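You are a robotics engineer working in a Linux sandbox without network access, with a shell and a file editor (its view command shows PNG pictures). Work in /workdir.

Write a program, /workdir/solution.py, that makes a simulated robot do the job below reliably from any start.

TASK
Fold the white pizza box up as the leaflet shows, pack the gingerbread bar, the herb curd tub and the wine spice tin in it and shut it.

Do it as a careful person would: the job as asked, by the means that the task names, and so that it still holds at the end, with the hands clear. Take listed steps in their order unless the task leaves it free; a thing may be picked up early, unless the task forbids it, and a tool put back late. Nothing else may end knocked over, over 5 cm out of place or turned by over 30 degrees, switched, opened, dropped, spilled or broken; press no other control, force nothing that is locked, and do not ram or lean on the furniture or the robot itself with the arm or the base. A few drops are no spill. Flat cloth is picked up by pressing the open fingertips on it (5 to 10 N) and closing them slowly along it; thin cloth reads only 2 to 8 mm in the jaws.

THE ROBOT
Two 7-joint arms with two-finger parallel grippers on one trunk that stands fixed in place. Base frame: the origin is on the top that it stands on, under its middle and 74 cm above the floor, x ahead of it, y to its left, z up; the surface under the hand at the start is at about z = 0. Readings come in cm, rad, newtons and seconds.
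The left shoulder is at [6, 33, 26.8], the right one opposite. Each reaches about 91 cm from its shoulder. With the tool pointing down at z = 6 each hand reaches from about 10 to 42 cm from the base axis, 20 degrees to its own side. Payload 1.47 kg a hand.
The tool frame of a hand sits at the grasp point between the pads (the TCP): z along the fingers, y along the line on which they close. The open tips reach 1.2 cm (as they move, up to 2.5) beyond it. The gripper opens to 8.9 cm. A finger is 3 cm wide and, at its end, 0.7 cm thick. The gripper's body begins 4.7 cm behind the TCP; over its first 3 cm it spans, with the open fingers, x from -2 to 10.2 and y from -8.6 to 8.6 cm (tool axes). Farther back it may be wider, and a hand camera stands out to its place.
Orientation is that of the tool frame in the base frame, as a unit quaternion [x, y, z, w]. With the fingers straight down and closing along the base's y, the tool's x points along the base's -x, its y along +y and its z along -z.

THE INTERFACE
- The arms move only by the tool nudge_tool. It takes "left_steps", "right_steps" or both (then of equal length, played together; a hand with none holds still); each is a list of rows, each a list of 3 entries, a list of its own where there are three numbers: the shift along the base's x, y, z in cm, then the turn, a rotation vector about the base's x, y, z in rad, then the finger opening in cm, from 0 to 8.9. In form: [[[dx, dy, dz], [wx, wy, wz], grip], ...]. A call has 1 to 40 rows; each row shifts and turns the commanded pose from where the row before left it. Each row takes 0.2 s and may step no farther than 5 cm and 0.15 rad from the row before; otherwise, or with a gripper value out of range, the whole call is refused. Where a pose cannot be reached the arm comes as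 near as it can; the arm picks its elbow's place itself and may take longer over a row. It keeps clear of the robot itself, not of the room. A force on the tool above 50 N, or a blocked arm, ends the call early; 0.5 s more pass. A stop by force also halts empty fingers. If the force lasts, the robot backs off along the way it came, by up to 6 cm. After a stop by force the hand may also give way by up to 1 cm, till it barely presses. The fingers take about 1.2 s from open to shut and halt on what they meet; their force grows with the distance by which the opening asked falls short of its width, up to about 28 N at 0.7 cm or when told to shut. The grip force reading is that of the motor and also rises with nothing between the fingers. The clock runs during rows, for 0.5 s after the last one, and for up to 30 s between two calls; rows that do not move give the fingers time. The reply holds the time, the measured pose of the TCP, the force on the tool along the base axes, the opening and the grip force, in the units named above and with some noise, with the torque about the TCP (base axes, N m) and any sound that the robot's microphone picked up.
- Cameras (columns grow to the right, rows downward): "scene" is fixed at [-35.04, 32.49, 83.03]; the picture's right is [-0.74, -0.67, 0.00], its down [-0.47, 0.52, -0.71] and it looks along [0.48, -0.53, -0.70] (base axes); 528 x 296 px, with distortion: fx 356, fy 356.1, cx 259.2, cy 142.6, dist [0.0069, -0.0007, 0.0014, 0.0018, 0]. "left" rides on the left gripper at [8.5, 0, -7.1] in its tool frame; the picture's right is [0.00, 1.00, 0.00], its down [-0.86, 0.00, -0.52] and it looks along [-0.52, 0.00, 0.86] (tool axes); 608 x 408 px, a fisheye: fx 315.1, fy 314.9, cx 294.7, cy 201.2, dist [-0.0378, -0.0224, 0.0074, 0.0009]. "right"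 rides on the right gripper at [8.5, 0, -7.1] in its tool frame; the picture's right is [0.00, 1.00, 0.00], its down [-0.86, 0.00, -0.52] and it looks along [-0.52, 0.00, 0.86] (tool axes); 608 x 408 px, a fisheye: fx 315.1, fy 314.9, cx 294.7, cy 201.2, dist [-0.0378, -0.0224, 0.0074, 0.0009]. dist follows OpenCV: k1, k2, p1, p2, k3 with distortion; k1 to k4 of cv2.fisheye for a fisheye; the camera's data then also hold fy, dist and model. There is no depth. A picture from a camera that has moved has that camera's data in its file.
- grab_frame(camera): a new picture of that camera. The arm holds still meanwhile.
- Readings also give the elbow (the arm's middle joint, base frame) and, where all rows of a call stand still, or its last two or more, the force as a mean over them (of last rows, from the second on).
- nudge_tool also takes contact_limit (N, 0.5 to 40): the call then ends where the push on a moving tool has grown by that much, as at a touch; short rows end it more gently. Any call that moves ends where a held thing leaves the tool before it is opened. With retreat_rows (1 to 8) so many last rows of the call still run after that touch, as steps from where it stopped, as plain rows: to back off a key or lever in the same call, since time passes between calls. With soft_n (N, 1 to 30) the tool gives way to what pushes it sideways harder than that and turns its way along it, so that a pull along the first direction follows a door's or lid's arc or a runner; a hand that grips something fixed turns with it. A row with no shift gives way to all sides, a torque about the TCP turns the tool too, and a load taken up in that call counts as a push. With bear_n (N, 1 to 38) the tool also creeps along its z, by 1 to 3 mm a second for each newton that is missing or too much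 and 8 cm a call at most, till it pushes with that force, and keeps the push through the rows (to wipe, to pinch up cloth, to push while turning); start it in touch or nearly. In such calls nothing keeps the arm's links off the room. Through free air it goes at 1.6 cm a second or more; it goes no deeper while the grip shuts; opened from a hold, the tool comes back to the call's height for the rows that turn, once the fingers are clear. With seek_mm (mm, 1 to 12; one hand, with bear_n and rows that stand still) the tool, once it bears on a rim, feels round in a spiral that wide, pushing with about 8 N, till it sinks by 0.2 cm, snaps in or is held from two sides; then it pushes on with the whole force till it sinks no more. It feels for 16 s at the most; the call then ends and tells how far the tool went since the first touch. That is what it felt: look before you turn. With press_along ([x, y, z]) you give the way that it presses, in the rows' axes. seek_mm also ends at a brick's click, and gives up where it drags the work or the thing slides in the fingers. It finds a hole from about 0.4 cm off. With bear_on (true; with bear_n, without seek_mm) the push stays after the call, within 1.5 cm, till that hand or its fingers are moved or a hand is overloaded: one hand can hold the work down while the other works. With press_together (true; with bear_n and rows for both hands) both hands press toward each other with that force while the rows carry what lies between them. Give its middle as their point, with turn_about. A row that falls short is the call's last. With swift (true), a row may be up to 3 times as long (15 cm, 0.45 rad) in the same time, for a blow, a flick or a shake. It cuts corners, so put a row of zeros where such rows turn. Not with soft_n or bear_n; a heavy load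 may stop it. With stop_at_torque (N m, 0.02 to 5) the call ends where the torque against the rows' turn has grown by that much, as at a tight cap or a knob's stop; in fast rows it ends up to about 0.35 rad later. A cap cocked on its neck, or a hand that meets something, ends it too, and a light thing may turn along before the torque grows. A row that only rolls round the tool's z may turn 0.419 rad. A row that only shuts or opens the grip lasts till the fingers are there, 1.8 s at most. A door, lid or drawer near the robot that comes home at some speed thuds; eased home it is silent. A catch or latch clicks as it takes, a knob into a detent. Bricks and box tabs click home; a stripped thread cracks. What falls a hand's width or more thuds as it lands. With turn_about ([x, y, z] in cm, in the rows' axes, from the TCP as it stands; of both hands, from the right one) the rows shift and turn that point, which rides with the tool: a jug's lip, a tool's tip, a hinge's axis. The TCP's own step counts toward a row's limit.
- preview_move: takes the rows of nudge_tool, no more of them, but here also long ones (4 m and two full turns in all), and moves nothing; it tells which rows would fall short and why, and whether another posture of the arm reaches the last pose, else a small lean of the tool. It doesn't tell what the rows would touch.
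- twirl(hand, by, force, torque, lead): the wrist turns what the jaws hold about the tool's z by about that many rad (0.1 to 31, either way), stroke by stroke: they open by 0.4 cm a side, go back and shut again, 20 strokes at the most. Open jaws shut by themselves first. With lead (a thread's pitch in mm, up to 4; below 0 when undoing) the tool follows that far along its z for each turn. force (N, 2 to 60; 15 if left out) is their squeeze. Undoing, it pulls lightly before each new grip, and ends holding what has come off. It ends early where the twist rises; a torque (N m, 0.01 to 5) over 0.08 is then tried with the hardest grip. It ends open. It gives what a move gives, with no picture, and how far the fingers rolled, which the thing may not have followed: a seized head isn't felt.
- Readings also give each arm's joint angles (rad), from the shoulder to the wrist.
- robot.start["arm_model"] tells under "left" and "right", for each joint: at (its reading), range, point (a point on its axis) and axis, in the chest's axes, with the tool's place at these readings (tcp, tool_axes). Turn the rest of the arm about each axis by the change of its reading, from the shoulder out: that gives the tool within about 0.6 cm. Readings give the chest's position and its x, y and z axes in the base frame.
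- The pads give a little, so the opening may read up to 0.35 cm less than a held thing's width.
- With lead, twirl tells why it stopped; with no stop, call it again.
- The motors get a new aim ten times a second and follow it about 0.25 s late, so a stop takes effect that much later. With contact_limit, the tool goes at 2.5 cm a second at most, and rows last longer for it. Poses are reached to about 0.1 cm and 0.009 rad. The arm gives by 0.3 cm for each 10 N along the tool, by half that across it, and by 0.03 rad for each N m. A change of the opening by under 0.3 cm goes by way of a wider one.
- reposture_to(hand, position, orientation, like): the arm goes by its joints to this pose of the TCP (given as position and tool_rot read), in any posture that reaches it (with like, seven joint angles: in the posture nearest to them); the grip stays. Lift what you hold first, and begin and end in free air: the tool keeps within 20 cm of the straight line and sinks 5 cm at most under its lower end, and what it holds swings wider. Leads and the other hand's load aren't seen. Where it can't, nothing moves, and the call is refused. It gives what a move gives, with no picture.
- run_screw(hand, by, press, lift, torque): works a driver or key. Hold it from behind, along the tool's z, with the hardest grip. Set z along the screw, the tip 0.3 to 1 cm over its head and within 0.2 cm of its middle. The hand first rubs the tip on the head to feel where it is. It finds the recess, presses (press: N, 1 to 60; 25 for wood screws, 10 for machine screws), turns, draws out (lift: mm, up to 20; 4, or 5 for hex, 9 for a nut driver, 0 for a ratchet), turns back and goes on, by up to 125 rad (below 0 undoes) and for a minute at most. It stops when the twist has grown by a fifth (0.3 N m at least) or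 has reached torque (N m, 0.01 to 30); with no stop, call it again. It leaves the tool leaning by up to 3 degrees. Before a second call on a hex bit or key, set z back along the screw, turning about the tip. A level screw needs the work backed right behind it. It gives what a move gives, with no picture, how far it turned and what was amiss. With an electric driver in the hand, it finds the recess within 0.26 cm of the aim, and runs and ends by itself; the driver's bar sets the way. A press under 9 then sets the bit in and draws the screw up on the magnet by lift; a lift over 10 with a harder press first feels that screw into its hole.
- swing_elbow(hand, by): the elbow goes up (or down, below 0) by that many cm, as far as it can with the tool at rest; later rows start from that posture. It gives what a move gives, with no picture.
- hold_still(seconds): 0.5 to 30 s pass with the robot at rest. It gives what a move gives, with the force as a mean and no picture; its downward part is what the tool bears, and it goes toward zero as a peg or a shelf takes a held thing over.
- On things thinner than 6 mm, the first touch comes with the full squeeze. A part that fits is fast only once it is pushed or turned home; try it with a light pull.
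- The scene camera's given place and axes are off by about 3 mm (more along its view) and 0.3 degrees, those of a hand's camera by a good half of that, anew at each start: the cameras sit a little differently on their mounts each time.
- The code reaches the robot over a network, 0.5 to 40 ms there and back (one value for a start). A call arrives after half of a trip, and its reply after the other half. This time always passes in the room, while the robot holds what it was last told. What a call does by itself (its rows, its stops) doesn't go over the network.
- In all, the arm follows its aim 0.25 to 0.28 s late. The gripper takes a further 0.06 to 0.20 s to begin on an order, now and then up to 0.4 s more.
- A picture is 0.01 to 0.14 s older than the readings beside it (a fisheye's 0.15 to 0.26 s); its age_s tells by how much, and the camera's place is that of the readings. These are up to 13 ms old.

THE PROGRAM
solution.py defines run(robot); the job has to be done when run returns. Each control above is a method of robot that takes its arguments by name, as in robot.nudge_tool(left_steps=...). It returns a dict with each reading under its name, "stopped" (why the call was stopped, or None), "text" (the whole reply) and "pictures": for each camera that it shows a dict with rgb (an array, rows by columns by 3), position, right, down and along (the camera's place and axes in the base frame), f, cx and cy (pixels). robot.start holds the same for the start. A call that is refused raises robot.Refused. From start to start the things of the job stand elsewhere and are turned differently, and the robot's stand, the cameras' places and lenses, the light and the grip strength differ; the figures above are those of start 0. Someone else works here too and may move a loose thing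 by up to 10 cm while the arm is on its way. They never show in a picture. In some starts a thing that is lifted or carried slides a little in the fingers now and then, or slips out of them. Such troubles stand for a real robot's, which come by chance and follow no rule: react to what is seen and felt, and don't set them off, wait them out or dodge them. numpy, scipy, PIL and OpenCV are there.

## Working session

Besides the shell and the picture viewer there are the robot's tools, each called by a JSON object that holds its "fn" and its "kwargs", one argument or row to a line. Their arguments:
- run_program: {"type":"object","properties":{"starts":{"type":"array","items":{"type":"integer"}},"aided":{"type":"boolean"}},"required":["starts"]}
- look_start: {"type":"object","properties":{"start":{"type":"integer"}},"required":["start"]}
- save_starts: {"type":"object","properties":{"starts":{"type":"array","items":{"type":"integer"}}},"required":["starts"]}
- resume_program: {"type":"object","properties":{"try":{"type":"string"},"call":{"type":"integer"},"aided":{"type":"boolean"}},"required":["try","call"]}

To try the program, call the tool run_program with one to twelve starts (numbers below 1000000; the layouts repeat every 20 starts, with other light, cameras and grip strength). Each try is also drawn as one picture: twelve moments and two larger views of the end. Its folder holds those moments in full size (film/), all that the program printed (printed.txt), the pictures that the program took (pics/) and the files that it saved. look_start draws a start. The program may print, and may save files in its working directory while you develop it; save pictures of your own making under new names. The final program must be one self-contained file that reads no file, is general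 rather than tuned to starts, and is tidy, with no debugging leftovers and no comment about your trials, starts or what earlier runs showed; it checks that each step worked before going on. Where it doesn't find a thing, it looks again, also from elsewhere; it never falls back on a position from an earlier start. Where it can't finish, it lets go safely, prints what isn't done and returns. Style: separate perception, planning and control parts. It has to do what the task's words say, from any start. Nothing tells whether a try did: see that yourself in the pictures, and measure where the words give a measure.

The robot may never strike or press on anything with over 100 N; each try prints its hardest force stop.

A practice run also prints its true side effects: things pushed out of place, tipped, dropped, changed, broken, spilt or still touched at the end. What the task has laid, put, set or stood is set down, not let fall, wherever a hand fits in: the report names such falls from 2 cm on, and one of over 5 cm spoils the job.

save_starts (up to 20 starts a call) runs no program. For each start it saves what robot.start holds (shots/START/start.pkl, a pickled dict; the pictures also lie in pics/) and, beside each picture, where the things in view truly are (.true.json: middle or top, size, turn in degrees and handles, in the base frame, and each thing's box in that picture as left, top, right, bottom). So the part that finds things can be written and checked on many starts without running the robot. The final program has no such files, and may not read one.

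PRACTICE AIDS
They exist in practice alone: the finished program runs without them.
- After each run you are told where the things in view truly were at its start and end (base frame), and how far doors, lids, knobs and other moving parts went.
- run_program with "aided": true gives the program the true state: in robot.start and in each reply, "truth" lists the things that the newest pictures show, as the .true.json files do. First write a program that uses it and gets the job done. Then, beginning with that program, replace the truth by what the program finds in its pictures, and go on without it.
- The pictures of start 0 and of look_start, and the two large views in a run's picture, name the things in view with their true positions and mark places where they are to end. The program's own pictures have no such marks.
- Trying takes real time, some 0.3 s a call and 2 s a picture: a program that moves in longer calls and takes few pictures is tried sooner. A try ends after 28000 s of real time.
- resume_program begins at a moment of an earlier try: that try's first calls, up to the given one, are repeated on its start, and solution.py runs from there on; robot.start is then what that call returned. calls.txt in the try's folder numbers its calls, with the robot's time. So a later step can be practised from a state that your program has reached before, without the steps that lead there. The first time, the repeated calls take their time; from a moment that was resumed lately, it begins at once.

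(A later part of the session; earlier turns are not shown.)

```bash
cd /workdir; cat src/00* src/10* src/20*
```

```text
"""Fold a pizza box from its flat blank, pack three goods in it and shut it.

The parts of this file: geometry, models, perception, motions, planning, control and the job.
Lengths are in cm, forces in N and angles in degrees, but for joint angles, which are in rad.
Poses are 4 x 4 matrices. The box frame lies under the middle of the base panel, with Y toward
the lid and Z up.
"""
import itertools
import re
from collections import namedtuple
from contextlib import contextmanager, suppress
from functools import partial

import cv2
import numpy as np
from scipy.ndimage import maximum_filter1d
from scipy.spatial.transform import Rotation

# ======================================================================================
# Geometry
# ======================================================================================

X, Y, Z = np.eye(3)
SIGNS = (-1, 1)
HANDS = ("left", "right")


class Trouble(Exception):
    """A step did not go as it should."""


def other(hand):
    return "right" if hand == "left" else "left"


def vec(*numbers):
    return np.array(numbers, float)


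def grid(*axes):
    return np.array(list(itertools.product(*axes)), float)


def length(v):
    return np.linalg.norm(v, axis=-1)


def unit(v):
    return v / np.maximum(length(v), 1e-9)[..., None]


def sin(angle):
    return np.sin(np.radians(angle))


def cos(angle):
    return np.cos(np.radians(angle))


def wrap(angle):
    return (angle + 180) % 360 - 180


def heading(angle):
    """The level direction at this angle from X."""
    return vec(cos(angle), sin(angle), 0)


def spin(axis, angle):
    """Rotation matrices about a unit axis, for one angle or an array of them."""
    cross = np.array([[0, -axis[2], axis[1]], [axis[2], 0, -axis[0]], [-axis[1], axis[0], 0]])
    angle = np.asarray(angle, float)[..., None, None]
    return np.eye(3) + sin(angle) * cross + (1 - cos(angle)) * (cross @ cross)


def pose(rotation, position):
    matrix = np.zeros(np.shape(rotation)[:-2] + (4, 4))
    matrix[..., :3, :3], matrix[..., :3, 3], matrix[..., 3, 3] = rotation, position, 1
    return matrix


def shift(offset):
    return pose(np.eye(3), offset)


def turn_about(point, axis, angle):
    rotation = spin(axis, angle)
    return pose(rotation, point - rotation @ point)


def on_table(place):
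    """Poses for places given as x, y and yaw."""
    place = np.asarray(place, float)
    return pose(spin(Z, place[..., 2]), place * (1, 1, 0))


def apply(frame, points):
    """Carries points (n x 3) by one pose or by an array of poses."""
    return points @ np.swapaxes(frame[..., :3, :3], -1, -2) + frame[..., None, :3, 3]


def difference(start, end):
    """The shift and the rotation vector (rad) that lead from one pose to another."""
    turn = Rotation.from_matrix(end[:3, :3] @ start[:3, :3].T).as_rotvec()
    return end[:3, 3] - start[:3, 3], turn


def between(start, end, count):
    """So many evenly spaced poses that follow the first one and end at the second."""
    offset, turn = difference(start, end)
    share = np.arange(1, count + 1)[:, None] / count
    return pose(Rotation.from_rotvec(share * turn).as_matrix() @ start[:3, :3],
                start[:3, 3] + share * offset)


def stages(start, end, count):
    """So many evenly spaced tuples of numbers that follow the first and end at the second."""
    return list(np.linspace(start, end, count + 1)[1:])


def pointing(fingers, camera):
    """The tool's rotation with its fingers along one direction and its camera toward another."""
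    z = unit(fingers)
    x = unit(camera - z * (camera @ z))
    return np.column_stack([x, np.cross(z, x), z])


def down(camera, lean=0 * Z):
    """The tool pointing down, its body leaning along the vector lean by as many degrees."""
    return spin(unit(np.cross(Z, lean)), length(lean)) @ pointing(-Z, camera)


# ======================================================================================
# Models: the robot
# ======================================================================================

class Way(namedtuple("Way", "pose grip")):
    """A pose of the tool with a finger opening."""

    def carried(self, frame):
        return Way(frame @ self.pose, self.grip)

    def shifted(self, offset):
        return self.carried(shift(offset))

    def backed(self, distance):
        return self.shifted(-distance * self.pose[:3, 2])

    def at_height(self, height):
        return self.shifted((height - self.pose[2, 3]) * Z)

    def opened(self, grip):
        return Way(self.pose, grip)


PAD_HALF_WIDTH = 1.5
FINGER_THICKNESS = 0.7
CAMERA_MOUNT = (8.5, 0, -7.1)


def finger_length(grip):
    """How far the fingertips reach beyond the TCP at this opening."""
    return float(np.interp(grip, (0, 2, 4, 6, 7.5, 8.9), (2.44, 2.52, 2.43, 2.1, 1.72, 1.23)))


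def tip_at(point, rotation, grip=0.0, across=0.0, along=0.0):
    """The way that puts a point of the fingertips, given in tool x and y, on a point."""
    return Way(pose(rotation, point - rotation @ (across, along, finger_length(grip))), grip)


def viewing(eye, target, top):
    """The way that puts the hand camera at eye, with a target a little above its picture's middle."""
    along = unit(target - eye)
    top = unit(top - along * (top @ along))
    rotation = pointing(cos(18) * along + sin(18) * top, top)
    return Way(pose(rotation, eye - rotation @ CAMERA_MOUNT), 0.0)


def hand_balls(grip):
    """Centres (tool frame) and radii of balls that fill the hand, for one opening or a list."""
    if np.ndim(grip):
        return np.array([hand_balls(each)[0] for each in grip]), hand_balls(0)[1]
    gap, tip = grip / 2, finger_length(grip)
    paired = [(-0.9, gap + 0.35, tip - 0.55, 0.6), (0.9, gap + 0.35, tip - 0.55, 0.6),
              (0, gap + 0.3, -0.4, 1.5), (0, 2.0 + 0.8 * gap, -2.6, 1.3),
              (0, 4.1 + 0.74 * gap, -4.3, 1.3), (0.5, 2.2, -7.8, 3.2), (0.5, 2.0, -12.5, 3.5)]
    single = [(0, 0, -18, 4.2), (0, 0, -23.5, 4.4), (0, -4.3, -17, 1.4), (-4.2, 0, -10, 2.3),
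              (8.9, 0, -8.3, 2.4), (5.5, 0, -10.5, 1.8)]
    balls = np.array([(x, s * y, z, r) for x, y, z, r in paired for s in SIGNS] + single)
    return balls[:, :3], balls[:, 3]


class Arm:
    """The kinematics of one arm, for arrays of poses or of joint angles."""

    UPPER = vec(5.25, 0, 29.3)
    FOREARM = vec(-7.75, 0, 34.25)
    WRIST_OFFSET = 7.6
    TOOL_LENGTH = 24.68
    TOOL_AT_ZERO = np.diag([-1.0, -1.0, 1.0])
    RADII = vec(4.8, 4.0, 4.0, 5.0, 5.0, 5.5, 6.0, 6.0, 6.5, 6.5, 7.0)
    BEHIND_FINGERS, BEFORE_ELBOW, WRIST = slice(6, None), slice(26), 23

    def __init__(self, model, chest):
        self.shoulder = chest + model["point"][0]
        self.sense = np.sign(model["axis"][0][2])

    def solve(self, tool):
        """Joint angles with the elbow above the shoulder's line, and whether they reach."""
        z = tool[..., :3, 2]
        flange = tool[..., :3, 3] - self.TOOL_LENGTH * z - self.shoulder
        upper, fore = length(self.UPPER), length(self.FOREARM)
        upper_skew = np.arctan2(self.UPPER[0], self.UPPER[2])
        fore_skew = np.arctan2(-self.FOREARM[0], self.FOREARM[2])
        wrist = flange - self.WRIST_OFFSET * unit(flange * (1, 1, 0))
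        for _ in range(6):
            reach = np.hypot(wrist[..., 0], wrist[..., 1])
            cosine = (length(wrist) ** 2 - upper ** 2 - fore ** 2) / (2 * upper * fore)
            bend = np.arccos(np.clip(cosine, -1, 1))
            q2 = (np.arctan2(reach, wrist[..., 2]) - upper_skew
                  - np.arctan2(fore * np.sin(bend), upper + fore * np.cos(bend)))
            q4 = bend + upper_skew + fore_skew
            azimuth = np.arctan2(wrist[..., 1], wrist[..., 0])
            axis = np.stack([np.sin(q2 + q4) * np.cos(azimuth), np.sin(q2 + q4) * np.sin(azimuth),
                             np.cos(q2 + q4)], -1)
            last = wrist
            wrist = flange - self.WRIST_OFFSET * unit(axis - z * (axis * z).sum(-1)[..., None])
        forearm = spin(Z, np.degrees(azimuth)) @ spin(Y, np.degrees(q2 + q4))
        m = np.swapaxes(forearm, -1, -2) @ tool[..., :3, :3] @ self.TOOL_AT_ZERO
        q5 = np.arctan2(m[..., 1, 2], m[..., 0, 2])
        q6 = np.arccos(np.clip(m[..., 2, 2], -1, 1))
        q7 = np.arctan2(m[..., 2, 1], -m[..., 2, 0])
        s = self.sense
        joints = np.stack([s * azimuth, q2, 0 * q2, q4, s * q5, q6, s * q7], -1)
        return joints, (np.abs(cosine) < 0.97) & (length(wrist - last) < 0.5)

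    def links(self, joints):
        """The centres of the balls that fill the arm, and the tool's pose."""
        q = np.degrees(joints)
        roll = self.sense * Z
        upper = spin(roll, q[..., 0]) @ spin(Y, q[..., 1]) @ spin(roll, q[..., 2])
        fore = upper @ spin(Y, q[..., 3])
        hand = fore @ spin(roll, q[..., 4]) @ spin(Y, q[..., 5])
        elbow = self.shoulder + upper @ self.UPPER
        wrist = elbow + fore @ self.FOREARM
        flange = wrist - self.WRIST_OFFSET * hand[..., 0]
        bulge = 6 * self.sense * Y
        centres = [flange, wrist - hand @ bulge - fore @ (8 * Z), wrist - hand @ bulge, wrist,
                   wrist - fore @ (14 * Z), wrist - fore @ (24 * Z),
                   elbow + fore @ (vec(-7, 0, 4) - 0.7 * bulge), elbow - upper @ bulge, elbow,
                   self.shoulder + upper @ (17 * Z), self.shoulder + upper @ (bulge + 2 * Z)]
        tool = pose(hand @ spin(roll, q[..., 6]) @ self.TOOL_AT_ZERO,
                    flange + self.TOOL_LENGTH * hand[..., 2])
        return np.stack(centres, -2), tool

    def balls(self, joints, grip):
        """Centres and radii of the balls of the hand and the arm, from the fingers to the shoulder."""
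        centres, tool = self.links(joints)
        hand, radii = hand_balls(grip)
        return np.concatenate([apply(tool, hand), centres], -2), np.r_[radii, self.RADII]


# ======================================================================================
# Models: the box, the goods and the room
# ======================================================================================

CARD = 0.3
WALL = 4.85
LID = 16.25
SIDE_X = 8.1
EAR_Y = 8.35
END_Y = 8.65
WING_X = 7.75

FRONT = ("front wall", "wall top", "inner wall")
LID_CHAIN = ("back wall", "lid", "flap")

Panel = namedtuple("Panel", "parent hinge outward outlines")


def side_of(sx):
    return "left side" if sx < 0 else "right side"


def ear_of(sx, sy):
    return f"{'left' if sx < 0 else 'right'} {'front' if sy < 0 else 'back'} ear"


def wing_of(sx):
    return "left wing" if sx < 0 else "right wing"


def blank():
    """The panels of the flat blank, parents first, each made of convex outlines."""
    def strip(y0, half0, y1, half1):
        return [(-half0, y0), (half0, y0), (half1, y1), (-half1, y1)]

    def mirrored(outline, sx, sy=1):
        return [(sx * x, sy * y) for x, y in outline]

    side = [(SIDE_X, -EAR_Y), (12.95, -EAR_Y), (12.95, EAR_Y), (SIDE_X, EAR_Y)]
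    ear = [(8.4, EAR_Y), (12.8, EAR_Y), (12.8, 12.2), (11.8, 14), (8.4, 14)]
    tab = [(2.6, -18.8), (6.2, -18.8), (5.9, -19.1), (2.9, -19.1)]
    wing = [(WING_X, 14.2), (10.05, 16), (11.65, 18.5), (11.65, 27.7), (WING_X, 29.1)]
    panels = {
        "base": Panel(None, 0 * Y, Y, [strip(-END_Y, 8.15, END_Y, 8.15)]),
        "front wall": Panel("base", -END_Y * Y, -Y, [strip(-END_Y, 8.3, -13.5, 8.3)]),
        "wall top": Panel("front wall", -13.5 * Y, -Y, [strip(-13.5, 8.3, -14.2, 7.8)]),
        "inner wall": Panel("wall top", -14.2 * Y, -Y,
                            [strip(-14.2, 7.8, -18.8, 7.5), tab, mirrored(tab, -1)]),
        "back wall": Panel("base", END_Y * Y, Y, [strip(END_Y, 8.2, 13.5, 8.2)]),
        "lid": Panel("back wall", 13.5 * Y, Y, [strip(13.5, WING_X, 29.75, WING_X)]),
        "flap": Panel("lid", 29.75 * Y, Y, [strip(29.75, 7.15, 33.7, 6.0)])}
    for sx in SIGNS:
        panels[side_of(sx)] = Panel("base", sx * SIDE_X * X, sx * X, [mirrored(side, sx)])
        panels[wing_of(sx)] = Panel("lid", sx * WING_X * X, sx * X, [mirrored(wing, sx)])
        for sy in SIGNS:
            panels[ear_of(sx, sy)] = Panel(side_of(sx), sy * EAR_Y * Y, sy * Y,
                                           [mirrored(ear, sx, sy)])
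    return panels


PANELS = blank()
SLABS = [(name, np.array([(x, y, z) for x, y in outline for z in (0, CARD)]))
         for name, panel in PANELS.items() for outline in panel.outlines]
FOLD_AXES = {name: np.cross(panel.outward, Z) for name, panel in PANELS.items()}


class Box(namedtuple("Box", "place angles")):
    """Where the box is (x, y, yaw), and how far each panel is folded against its parent."""

    @property
    def frame(self):
        return on_table(self.place)

    @property
    def middle(self):
        return apply(self.frame, self.outline()).mean(0) * (1, 1, 0)

    @property
    def stance(self):
        return tuple(self.angles[name] for name in LID_CHAIN)

    @property
    def ajar(self):
        return 180 - sum(self.stance[:2])

    def to_base(self, place):
        return self.place + spin(Z, self.place[2]) @ place

    def from_base(self, place):
        return (place - self.place) @ spin(Z, self.place[2])

    def height_of(self, name):
        """How high the underside of a panel reaches."""
        corners = np.concatenate([corners[::2] for each, corners in SLABS if each == name])
        return apply(self.panel_frames()[name], corners)[:, 2].max()

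    def folded(self, angles):
        return Box(self.place, {**self.angles, **angles})

    def panel_frames(self):
        """For each panel, the pose that takes it from the flat blank into the box frame."""
        frames = {None: np.eye(4)}
        for name, panel in PANELS.items():
            frames[name] = frames[panel.parent]
            if self.angles[name]:
                frames[name] = frames[name] @ turn_about(panel.hinge + CARD / 2 * Z,
                                                         FOLD_AXES[name], self.angles[name])
        return frames

    def solids(self):
        """The corners of each convex piece of card, in the base frame."""
        frame, frames = self.frame, self.panel_frames()
        return [apply(frame @ frames[name], corners) for name, corners in SLABS]

    def outline(self):
        """Points along the edges of all panels, in the box frame."""
        frames, points = self.panel_frames(), []
        for name, corners in SLABS:
            ring = apply(frames[name], corners[::2])
            for a, b in zip(ring, np.roll(ring, -1, 0)):
                points += stages(a, b, int(length(b - a) / 4) + 1)
        return np.unique(np.round(points, 1), axis=0)

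    def gap(self, points, ignored=()):
        """The distance of points in the box frame from the nearest panel that is off the table."""
        frames, gaps = self.panel_frames(), [np.full(points.shape[:-1], 99.0)]
        for name, corners in SLABS:
            if name not in ignored and apply(frames[name], corners)[:, 2].max() > 1:
                local = apply(np.linalg.inv(frames[name]), points)
                gaps.append(length(local - np.clip(local, corners.min(0), corners.max(0))))
        return np.min(gaps, 0)


Good = namedtuple("Good", "name length width height grasp_height berth")

BAR = Good("gingerbread bar", 10.0, 4.5, 2.0, 0.5, (0, 4.7, 0))
TUB = Good("herb curd tub", 5.5, 5.5, 2.5, 0.8, (3.3, -2.3, 0))
TIN = Good("wine spice tin", 5.3, 5.3, 2.2, 0.7, (-3.3, -2.3, 0))
GOODS = (BAR, TUB, TIN)


def good_balls(good, place):
    """Centres and radii of balls that cover a good at a place."""
    ends = np.linspace(-1, 1, 3)[:, None] * (good.length - good.width) / 2
    return apply(on_table(place), ends * X + good.height / 2 * Z), np.full(3, good.width / 2 + 0.2)


def good_rim(good):
    """Points round the underside of a good, in its own frame."""
    if good is BAR:
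        return grid(np.linspace(-0.5, 0.5, 5) * good.length, (-good.width / 2, good.width / 2), [0])
    return np.array([heading(angle) for angle in range(0, 360, 45)]) * good.width / 2


def cylinder_gap(points, centre, radius, top):
    out = np.hypot(points[..., 0] - centre[0], points[..., 1] - centre[1]) - radius
    return np.hypot(np.maximum(out, 0), np.maximum(points[..., 2] - top, 0)) + np.minimum(
        np.maximum(out, points[..., 2] - top), 0)


class Room:
    """The table with the walls behind it and to its right, the leaflet and the robot's stand."""

    LEAFLET_HALF_WIDTH = 21.0
    LEAFLET_PROFILE = ((3.85, 26.5), (-9.65, 0), (9.65, 0))

    def __init__(self, shoulders):
        self.shoulders = shoulders
        self.table = None
        self.leaflet = None

    def on_top(self, points, margin=0.0):
        low, high = self.table
        return ((points[..., :2] > low + margin) & (points[..., :2] < high - margin)).all(-1)

    @classmethod
    def leaflet_sheets(cls, place):
        """The corners of the leaflet's printed face and of the foot that it stands on."""
        edges = [[(s * cls.LEAFLET_HALF_WIDTH, y, z) for s in SIGNS] for y, z in cls.LEAFLET_PROFILE]
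        return [apply(on_table(place), np.array(a + b)) for a, b in zip(edges, edges[1:])]

    def leaflet_gap(self, points):
        """The distance from the leaflet; until that is found, from wherever it may stand."""
        (ridge, top), (front, _), (rear, _) = self.LEAFLET_PROFILE
        above = points[..., 2] - top
        if self.leaflet is None:
            return np.maximum(above, self.table[1][0] / 3 - points[..., 0])
        local = apply(np.linalg.inv(on_table(self.leaflet)), points)
        face = (local - front * Y) @ unit(vec(0, -top, ridge - front))
        across = np.maximum(np.maximum(face, above), local[..., 1] - rear)
        beside = np.abs(local[..., 0]) - self.LEAFLET_HALF_WIDTH
        return np.where((across > 0) & (beside > 0), np.hypot(across, beside),
                        np.maximum(across, beside))

    def wall_gap(self, points):
        low, high = self.table
        return np.minimum(high[0] - points[..., 0], points[..., 1] - low[1])

    @staticmethod
    def mast_gap(points):
        bracket = length(points - np.clip(points, (-13, -2.3, 7), (5.6, 2.3, 11.5)))
        return np.minimum(bracket, np.minimum(cylinder_gap(points, (0, 0), 4.8, 7),
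                                              cylinder_gap(points, (0, 0), 2.2, 150)))

    def pedestal_gap(self, points):
        return np.minimum(*(cylinder_gap(points, shoulder, 6.5, shoulder[2] + 5)
                            for shoulder in self.shoulders))

    def stand_balls(self):
        """Centres and radii of balls that cover the mast and the pedestals of the arms."""
        balls = [(0, 0, z, 5.8) for z in (1, 5)] + [(x, 0, 9.5, 3.6) for x in range(-12, 4, 3)]
        balls += [(0, 0, z, 2.8) for z in range(12, 90, 3)]
        balls += [(x, y, z, 7.4) for x, y, _ in self.shoulders for z in range(0, 32, 5)]
        return np.array(balls)[:, :3], np.array(balls)[:, 3]


class World:
    """All that is known of the things.

    The places of loose goods are in the base frame, and those of packed goods in the box frame.
    """

    def __init__(self, room):
        self.room = room
        self.box = None
        self.loose = {}
        self.packed = {}

    def goods(self, but=None):
        return [(good, place) for good, place in self.loose.items() if good is not but]

    @contextmanager
    def supposing(self, place):
        box, self.box = self.box, Box(place, self.box.angles)
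        try:
            yield
        finally:
            self.box = box

    def unpacked(self):
        return [good for good in GOODS if good not in self.packed]

    def clutter(self):
        """The solids that hide the table or the box in pictures, or could be taken for the box."""
        solids = self.room.leaflet_sheets(self.room.leaflet)
        packed = [(good, self.box.to_base(place)) for good, place in self.packed.items()]
        for good, place in self.goods() + packed:
            rim = 1.1 * good_rim(good)
            solids.append(apply(on_table(place), np.vstack([rim, rim + (good.height + CARD) * Z])))
        return solids
```

```bash
cd /workdir; cat src/30*; cat src/70*
```

```text
# ======================================================================================
# Perception
# ======================================================================================

class View:
    """One picture with its camera, and how much each pixel looks like card and not like wood."""

    def __init__(self, picture, balls):
        self.camera = picture
        self.eye = np.array(picture["position"], float)
        self.axes = np.array([picture["right"], picture["down"], picture["along"]], float)
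        self.rgb = np.asarray(picture["rgb"], np.float32)
        self.cardness = self._cardness((self.rgb.max(-1) > 45) & ~self._covered(*balls))

    def _cardness(self, usable):
        """+1 for card and -1 for wood, told by the warmth of the colour, and 0 for unknown."""
        red, blue = self.rgb[..., 0], self.rgb[..., 2]
        warmth = (red - blue) / (red + 1)
        card = np.median(np.r_[warmth[usable & (warmth < 0.3)], 0.15])
        wooden = cv2.erode(np.float32(usable & (warmth > card + 0.2)), None)
        wood = ((cv2.GaussianBlur(wooden * warmth, (0, 0), 7) + 0.02 * 0.65)
                / (cv2.GaussianBlur(wooden, (0, 0), 7) + 0.02))
        return np.float32(usable * np.clip(((card + wood) / 2 - warmth) / (0.3 * (wood - card)), -1, 1))

    def pixels(self, points):
        x, y, z = np.moveaxis((points - self.eye) @ self.axes.T, -1, 0)
        k = self.camera["dist"]
        if self.camera["model"] == "fisheye":
            radius = np.hypot(x, y) + 1e-9
            angle = np.minimum(np.arctan2(radius, z), 1.5)
            scale = angle * np.polyval([*k[3::-1], 1], angle ** 2) / radius
            u, v = x * scale, y * scale
        else:
            u, v = (np.clip(part / np.maximum(z, 1e-3), -2, 2) for part in (x, y))
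            square = u * u + v * v
            scale = np.polyval([k[4], k[1], k[0], 1], square)
            u, v = (u * scale + 2 * k[2] * u * v + k[3] * (square + 2 * u * u),
                    v * scale + 2 * k[3] * u * v + k[2] * (square + 2 * v * v))
        return np.stack([self.camera["f"] * u + self.camera["cx"],
                         self.camera["fy"] * v + self.camera["cy"]], -1).astype(np.float32)

    def sample(self, image, points):
        """The values of an image of this view at a grid of points in the room."""
        return cv2.remap(image, self.pixels(points), None, cv2.INTER_LINEAR)

    def _covered(self, centres, radii):
        """The pixels in which one of these balls is seen."""
        mask = np.zeros(self.rgb.shape[:2], np.uint8)
        circle = np.array([heading(angle) for angle in range(0, 360, 20)])
        for centre, radius in zip(centres, radii):
            ray = centre - self.eye
            if length(ray) > 1.1 * radius and unit(ray) @ self.axes[2] > 0.1:
                spread = np.tan(np.arcsin(radius / length(ray)))
                rim = (spread * circle + Z) @ pointing(ray, self.axes[0]).T
                cv2.fillPoly(mask, [np.int32(self.pixels(self.eye + rim))], 1)
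        return mask > 0


class Silhouette:
    """A view redrawn as a pinhole picture of a region, to weigh outlines of white things in it.

    Only pixels with the table behind them count, and none that show one of the masked solids.
    """

    def __init__(self, view, room, region, pixels_per_cm, masked=()):
        middle = region.mean(0)
        self.eye, self.axes = view.eye, pointing(middle - view.eye, view.axes[0])
        self.focus = pixels_per_cm * length(middle - view.eye)
        self.area = pixels_per_cm ** -2
        self.corner = np.zeros(2)
        spots = np.clip(self._pixels(region), -1.5 * self.focus, 1.5 * self.focus)
        self.corner = spots.min(0)
        u, v = np.meshgrid(*(np.arange(a, b) for a, b in zip(self.corner, spots.max(0))))
        rays = np.stack([u, v, np.full_like(u, self.focus)], -1) @ self.axes.T
        ground = view.eye + rays * (view.eye[2] / np.maximum(-rays[..., 2:], 1e-3))
        self.weights = view.sample(view.cardness, view.eye + rays) * room.on_top(ground, 0.7)
        self.weights[cv2.dilate(self._drawn(masked), None, iterations=int(pixels_per_cm / 2)) > 0] = 0
        self.strict_weights = np.minimum(self.weights, 5 * self.weights)

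    def _pixels(self, points):
        local = (points - self.eye) @ self.axes
        return self.focus * local[:, :2] / np.maximum(local[:, 2:], 1) - self.corner

    def _drawn(self, solids):
        mask = np.zeros(self.weights.shape, np.uint8)
        for corners in solids:
            hull = cv2.convexHull(np.int32(np.round(8 * self._pixels(corners))))
            cv2.fillConvexPoly(mask, hull, 1, shift=3)
        return mask

    def agreement(self, solids, strict=False):
        """The area of card, less that of wood, within the outline of these solids (cm^2)."""
        mask = self._drawn(solids)
        weights = self.strict_weights if strict else self.weights
        return cv2.mean(weights, mask)[0] * cv2.countNonZero(mask) * self.area

    def wood_within(self, solids):
        """The share of the visible outline of these solids that shows wood."""
        inside = self.weights[self._drawn(solids) > 0]
        return (inside < -0.5).sum(), (np.abs(inside) > 0.5).sum()


def climb(score, start, steps, halvings):
    """A pattern search for a peak of score, along the given steps and ever shorter ones."""
    best, value = np.array(start, float), score(np.array(start, float))
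    for halving in range(halvings + 1):
        moved = True
        while moved:
            moved = False
            for step in np.concatenate([steps, -steps]) / 2 ** halving:
                while (trial := score(best + step)) > value:
                    best, value, moved = best + step, trial, True
    return best, value


def around(solids, margin):
    """The corners of these solids, and points a margin beyond them on all sides."""
    corners = np.concatenate(solids)
    return np.concatenate([corners + margin * way for way in (X, -X, Y, -Y)])


def plane(low, high, height, pixels_per_cm):
    """A grid of points on a level plane; rows run along y and columns along x."""
    x, y = np.meshgrid(*(np.arange(a, b, 1 / pixels_per_cm) for a, b in zip(low, high)))
    return np.stack([x, y, np.full_like(x, height)], -1)


def find_table(views):
    """The low and the high corner of the wooden top that the robot stands on."""
    points = plane((-40, -130), (110, 130), 0, 1)
    wood = np.any([view.sample(view.cardness, points) < -0.6 for view in views], 0)
    wood = cv2.morphologyEx(np.uint8(wood), cv2.MORPH_OPEN, np.ones((5, 5)))
    count, labels, stats, _ = cv2.connectedComponentsWithStats(wood)
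    top = np.isin(labels, [k for k in range(1, count) if stats[k, cv2.CC_STAT_AREA] > 50])
    if not top.any():
        raise Trouble("the table is not to be seen")
    return points[top][:, :2].min(0), points[top][:, :2].max(0)


def find_white_thing(views, room, solids_at, places, masked=()):
    """The place, near one of the given ones, at which a white thing's outline fits the views."""
    low, high = room.table
    region = grid(*zip(low, high), (0, 25))
    coarse = [Silhouette(view, room, region, 1.5, masked) for view in views]

    def score(place, strict=True):
        solids = solids_at(place)
        return sum(silhouette.agreement(solids, strict) for silhouette in coarse)

    seeds = sorted(places, key=score, reverse=True)[:12]
    best = max((climb(score, seed, np.diag([2, 2, 6]), 1) for seed in seeds), key=lambda r: r[1])[0]
    return climb(lambda place: score(place, False), best, np.diag([0.5, 0.5, 1.5]), 1)[0]


def fits(views, room, solids, masked=()):
    """Tells whether a good part of these white solids is in sight, with hardly any wood in them."""
    wood, seen = np.sum([Silhouette(view, room, around(solids, 2), 3, masked).wood_within(solids)
                         for view in views], 0)
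    return seen > 1200 and wood < 0.06 * seen


def find_leaflet(views, room):
    """The place of the leaflet, which stands on the far half of the table, or None."""
    low, high = room.table
    middle = (low[0] + high[0]) / 2
    places = grid(np.arange(middle + 7, high[0] - 5, 5), np.arange(low[1] + 20, high[1] - 15, 6),
                  (-115, -90, -65))
    place = find_white_thing(views, room, lambda p: room.leaflet_sheets(p) if p[0] > middle else [], places)
    return place if fits(views, room, room.leaflet_sheets(place)) else None


def find_box(views, room, box, masked):
    """Searches the table for a box with the given folds, and returns it at the best place."""
    low, high = room.table
    shape = Box(np.zeros(3), box.angles).solids()
    places = grid(np.arange(8, 40, 6), np.arange(low[1] + 15, high[1] - 12, 6), range(0, 360, 24))
    place = find_white_thing(views, room, lambda p: [apply(on_table(p), s) for s in shape], places, masked)
    return Box(place, box.angles)


def refit_box(views, room, guesses, doubts, masked):
    """Fits the box's place, and the angles named in doubts, starting from the likeliest guess.

    A doubt is the spread, in degrees, within which an angle is expected to be near its guess.
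    """
    names, spreads = list(doubts), np.array(list(doubts.values()), float)
    region = around([s for guess in guesses for s in guess.solids()], 6)
    steps = np.diag(np.r_[0.8, 0.8, 2, np.minimum(spreads, 10)])
    for child, name in enumerate(names):
        if PANELS[name].parent in names:
            parent = names.index(PANELS[name].parent)
            steps = np.vstack([steps, 8 * (np.eye(len(names) + 3)[3 + parent]
                                           - np.eye(len(names) + 3)[3 + child])])

    def fitted(guess, start, pixels_per_cm, scale, halvings):
        if pixels_per_cm not in silhouettes:
            silhouettes[pixels_per_cm] = [Silhouette(view, room, region, pixels_per_cm, masked)
                                          for view in views]
        expected = np.array([guess.angles[name] for name in names])

        def score(values):
            solids = Box(values[:3], {**guess.angles, **dict(zip(names, values[3:]))}).solids()
            surprise = 0.3 * (((values[3:] - expected) / spreads) ** 2).sum()
            return sum(s.agreement(solids) for s in silhouettes[pixels_per_cm]) - surprise

        start = np.r_[guess.place, expected] if start is None else start
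        return (*climb(score, start, scale * steps, halvings), guess)

    silhouettes = {}
    values, _, guess = max((fitted(guess, None, 4, 1, 1) for guess in guesses), key=lambda r: r[1])
    values = fitted(guess, values, 10, 0.25, 2)[0]
    return Box(values[:3], {**guess.angles, **dict(zip(names, values[3:]))})


def good_pattern(good, yaw, pixels_per_cm):
    """Averaging kernels for a good's top: first its coloured part, then each of its pale marks."""
    span = np.arange(-int(5.5 * pixels_per_cm), int(5.5 * pixels_per_cm) + 1) / pixels_per_cm
    x, y = np.meshgrid(span, span)
    u, v = x * cos(yaw) + y * sin(yaw), y * cos(yaw) - x * sin(yaw)
    if good is BAR:
        almonds = np.array([np.hypot((u - at) / 0.55, v / 1.0) for at in (-3, 0, 3)])
        parts = [(almonds.min(0) > 1.4) & (np.abs(u) < 4.7) & (np.abs(v) < 1.9), *(almonds < 1)]
    else:
        radius = np.hypot(u, v)
        parts = [(radius > 2.1) & (radius < good.width / 2 - 0.1), (radius > 1.2) & (radius < 1.9)]
    return [np.float32(part / part.sum()) for part in parts]


def good_likeness(good, rgb, pattern):
    """For each pixel of a top view, how much the good's top seems to be centred there."""
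    red, green, blue = np.moveaxis(cv2.filter2D(rgb, -1, pattern[0]) + 10, -1, 0)
    pale = np.min([cv2.filter2D(rgb[..., 2], -1, mark) for mark in pattern[1:]], 0) + 10
    if good is TUB:
        coloured = (green > 1.05 * red) & (green > 1.2 * blue)
    elif good is TIN:
        coloured = green < 0.52 * red
    else:
        coloured = (green > 0.45 * red) & (green < 0.7 * red) & (blue < 0.45 * red)
    return coloured * (pale - blue) / (pale + blue)


def find_good(views, good, low, high, floor=0.0):
    """The place of a good that stands at floor height between two corners, or None."""
    def peak(view, low, high, yaws, pixels_per_cm):
        points = plane(np.subtract(low, 6), np.add(high, 6), floor + good.height, pixels_per_cm)
        rgb, best = view.sample(view.rgb, points), (0, None)
        for yaw in yaws if good is BAR else [0]:
            likeness = good_likeness(good, rgb, good_pattern(good, yaw, pixels_per_cm))
            at = np.unravel_index(likeness.argmax(), likeness.shape)
            if likeness[at] > best[0]:
                best = likeness[at], vec(*points[at][:2], yaw)
        return best

    for view in sorted(views, key=lambda view: view.camera["model"] != "fisheye"):
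        likeness, place = peak(view, low, high, range(0, 180, 12), 3)
        if likeness > 0.12:
            likeness, place = peak(view, place[:2], place[:2], place[2] + np.arange(-8, 9, 2), 8)
        if likeness > (0.22 if good is TUB else 0.36):
            return place
    return None


# ======================================================================================
# The job
# ======================================================================================

class Lookout:
    """Takes pictures and keeps the world up to date with them."""

    SEARCH_SPOTS = ((24, 0), (26, 28), (26, -28), (12, 12), (12, -40), (40, 0), (40, 40), (40, -45))

    def __init__(self, hands, pilot, world):
        self.hands, self.pilot, self.world = hands, pilot, world

    def views(self, pictures):
        parts = [self.pilot.balls(hand) for hand in HANDS] + [self.world.room.stand_balls()]
        centres, radii = (np.concatenate(part) for part in zip(*parts))
        return [View(picture, (centres, radii + 0.4)) for picture in pictures]

    def snap(self, cameras):
        self.hands.rest()
        return self.views([self.hands.picture(camera) for camera in cameras])

    def view_from_above(self, target):
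        self.pilot.overlook(target)
        return self.snap([*HANDS, "scene"])

    def survey(self):
        """Finds the table, the leaflet, the flat blank and the goods."""
        world, room = self.world, self.world.room
        room.table = find_table(self.views(self.hands.robot.start["pictures"].values()))
        self.pilot.raise_hands()
        views = []
        for offset in (0 * X, 6 * X + 10 * Y, 6 * X - 10 * Y):
            views += self.view_from_above(Pilot.AHEAD + offset)
            room.leaflet = find_leaflet(views, room)
            if room.leaflet is not None:
                break
        else:
            raise Trouble("the leaflet is not to be seen")
        self.spot_goods(views)
        flat = Box(np.zeros(3), dict.fromkeys(PANELS, 0.0))
        world.box = find_box(views, room, flat, world.clutter())
        self.inspect()
        self.search()

    def inspect(self, outcomes=({},), doubts=()):
        """Measures the box from above; it may have any of the folds in outcomes."""
        world, room = self.world, self.world.room
        guesses = [world.box.folded(outcome) for outcome in outcomes]
        for offset in (0 * X, 6 * X + 6 * Y, -6 * Y):
            views = self.view_from_above(guesses[0].middle + offset)
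            self.spot_goods(views)
            close, clutter = views[:2], world.clutter()
            box = refit_box(close, room, guesses, dict(doubts), clutter)
            if not fits(close, room, box.solids(), clutter):
                moved = [find_box(views, room, guess, clutter) for guess in guesses]
                box = refit_box(close, room, moved, dict(doubts), clutter)
            if fits(close, room, box.solids(), clutter):
                world.box = box
                return
        raise Trouble("the box does not look as it should")

    def confirm_box(self):
        """Makes sure, with the hands over it, that the box has stayed where it was."""
        world = self.world
        seen = refit_box(self.snap([*HANDS, "scene"]), world.room, [world.box], {}, world.clutter())
        offset = seen.place - world.box.place
        if length(offset[:2]) > 1.0 or abs(wrap(offset[2])) > 3:
            raise Trouble("the box has been moved")

    def confirm_good(self, hand, good):
        """Measures a good from the hand over it, and makes sure that it has stayed where it was."""
        last = self.world.loose.pop(good)
        place = find_good(self.snap([hand]), good, last[:2] - 3, last[:2] + 3)
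        if place is None or length((place - last)[:2]) > 2 or abs(wrap(2 * (place - last)[2])) > 30:
            raise Trouble(f"the {good.name} has been moved")
        self.world.loose[good] = np.r_[place[:2], last[2] + wrap(2 * (place - last)[2]) / 2]

    def spot_goods(self, views):
        for good in self.world.unpacked():
            last = self.world.loose.get(good)
            corners = self.world.room.table if last is None else (last[:2] - 12, last[:2] + 12)
            place = find_good(views, good, *corners)
            if place is not None:
                self.world.loose[good] = place

    def search(self):
        """Looks all over the table for the goods whose places are not known."""
        spots = iter(self.SEARCH_SPOTS)
        while missing := [good for good in self.world.unpacked() if good not in self.world.loose]:
            if (spot := next(spots, None)) is None:
                raise Trouble(f"the {missing[0].name} is not to be found")
            self.spot_goods(self.view_from_above(vec(*spot, 0)))


class Job:
    """Does the leaflet's tasks in their order, and packs the goods before the lid is shut."""

    TRIES = 6

    def __init__(self, robot):
        self.hands = Hands(robot)
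        arms = {hand: self.hands.arm(hand) for hand in HANDS}
        self.world = World(Room([arm.shoulder for arm in arms.values()]))
        clearance = Clearance(self.world, arms)
        self.stager, self.router = Stager(clearance), Router(clearance)
        self.pilot, self.work = Pilot(self.hands, self.router), Work(self.hands, self.world)
        self.lookout = Lookout(self.hands, self.pilot, self.world)
        self.tasks = FOLDING + CLOSING

    def undone(self):
        return ([task.name for task in self.tasks if task in FOLDING]
                + [f"packing the {good.name}" for good in self.world.unpacked()]
                + [task.name for task in self.tasks if task in CLOSING])

    def run(self):
        while self.tasks:
            if self.tasks[0] in CLOSING and self.world.unpacked():
                self.pack(self.world.unpacked()[0])
            else:
                self.achieve(self.tasks[0])
                self.tasks.pop(0)

    def achieve(self, task):
        for _ in range(self.TRIES):
            step = task.next_step(self.world.box)
            later = foreseen(self.world.box.folded(step.outcomes[0]), self.tasks)
            felt_right = self.attempt(step, later)
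            if felt_right and task.done(self.world.box):
                return
        raise Trouble(f"{task.name} does not succeed")

    def attempt(self, step, later):
        """Does a step and looks at the result; tells whether it felt right."""
        outcomes, doubts, felt_right = [{}], {}, False
        with self.recovering(step):
            cast = self.stage(step, later).cast
            self.hover(cast)
            outcomes, doubts = step.outcomes, step.doubts
            felt_right = getattr(self.work, step.action)(*cast)
        self.look(outcomes, doubts)
        return felt_right

    @contextmanager
    def recovering(self, step):
        try:
            yield
        except Trouble as trouble:
            print(f"Could not {step.name}, as {trouble}.")
            self.stager.failed(step)
            self.pilot.let_go()

    def look(self, *expected):
        self.lookout.inspect(*expected)
        self.lookout.search()

    def stage(self, step, later, *toll):
        """Clears the goods away and slides the box until a step can be done, and gives its plan."""
        slides = 0
        for _ in range(8):
            plan = self.stager.plan(step, later, slides == 0, *toll)
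            if plan.cost > CLASH and slides in (1, 2):
                plan = self.stager.plan(step, later, True, *toll)
            if plan.cost > 2 * CLASH:
                break
            if plan.in_the_way:
                self.transfer(plan.in_the_way[0], partial(self.router.parking, needed=plan.balls))
            elif plan.slide:
                self.hover(plan.slide.cast, plan.slide.places[::2])
                self.work.slide(plan.slide)
                slides += 1
            else:
                return plan
            self.look()
        raise Trouble("there is no room for it")

    def hover(self, cast, places=None):
        """Takes the hands to their motions; a hand that has none keeps clear at all the places."""
        box = self.world.box
        goals = {hand: motion.keys[0].carried(box.frame) for hand, motion in cast}
        if len(cast) == 2:
            self.pilot.go_both(goals)
        else:
            (hand, motion), = cast
            frames = on_table([box.place] if places is None else places)
            self.pilot.make_way_for(hand, [key.carried(frame) for frame in frames for key in motion.keys])
            self.pilot.go(hand, goals[hand])
        self.lookout.confirm_box()

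    def pack(self, good):
        world, router, step = self.world, self.router, berth_step(good)
        for _ in range(self.TRIES):
            with self.recovering(step):
                self.stage(step, foreseen(world.box, self.tasks), lambda: max(min(router.picks(good)).cost - 4, 0))
                self.transfer(good, router.packing)
            self.look()
            place = world.box.from_base(world.loose[good])
            if lies_well(good, place, [each for each in world.unpacked() if each is not good]):
                del world.loose[good]
                world.packed[good] = place
                return
        raise Trouble(f"the {good.name} does not get into the box")

    def transfer(self, good, plan_carry):
        """Carries a good as planned from its picks, after a close look at it."""
        pilot = self.pilot
        carry = plan_carry(good, self.router.picks(good))
        if carry.cost > 2 * CLASH:
            raise Trouble(f"there is no room to carry the {good.name}")
        hand = carry.pick.hand
        pilot.make_way_for(hand, [carry.hover, *carry.path[::2], carry.release.shifted(7 * Z)])
        pilot.go(hand, carry.hover)
        self.lookout.confirm_good(hand, good)
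        self.lookout.confirm_box()
        carry = plan_carry(good, [carry.pick])
        pilot.go(hand, carry.hover)
        del self.world.loose[good]
        self.work.take(good, carry)
        self.work.bring(good, carry)


def run(robot):
    job = Job(robot)
    try:
        job.lookout.survey()
        job.run()
    except (Trouble, robot.Refused) as trouble:
        print(f"Stopped, as {trouble}. Not done: {', '.join(job.undone())}.")
        job.pilot.let_go()
```

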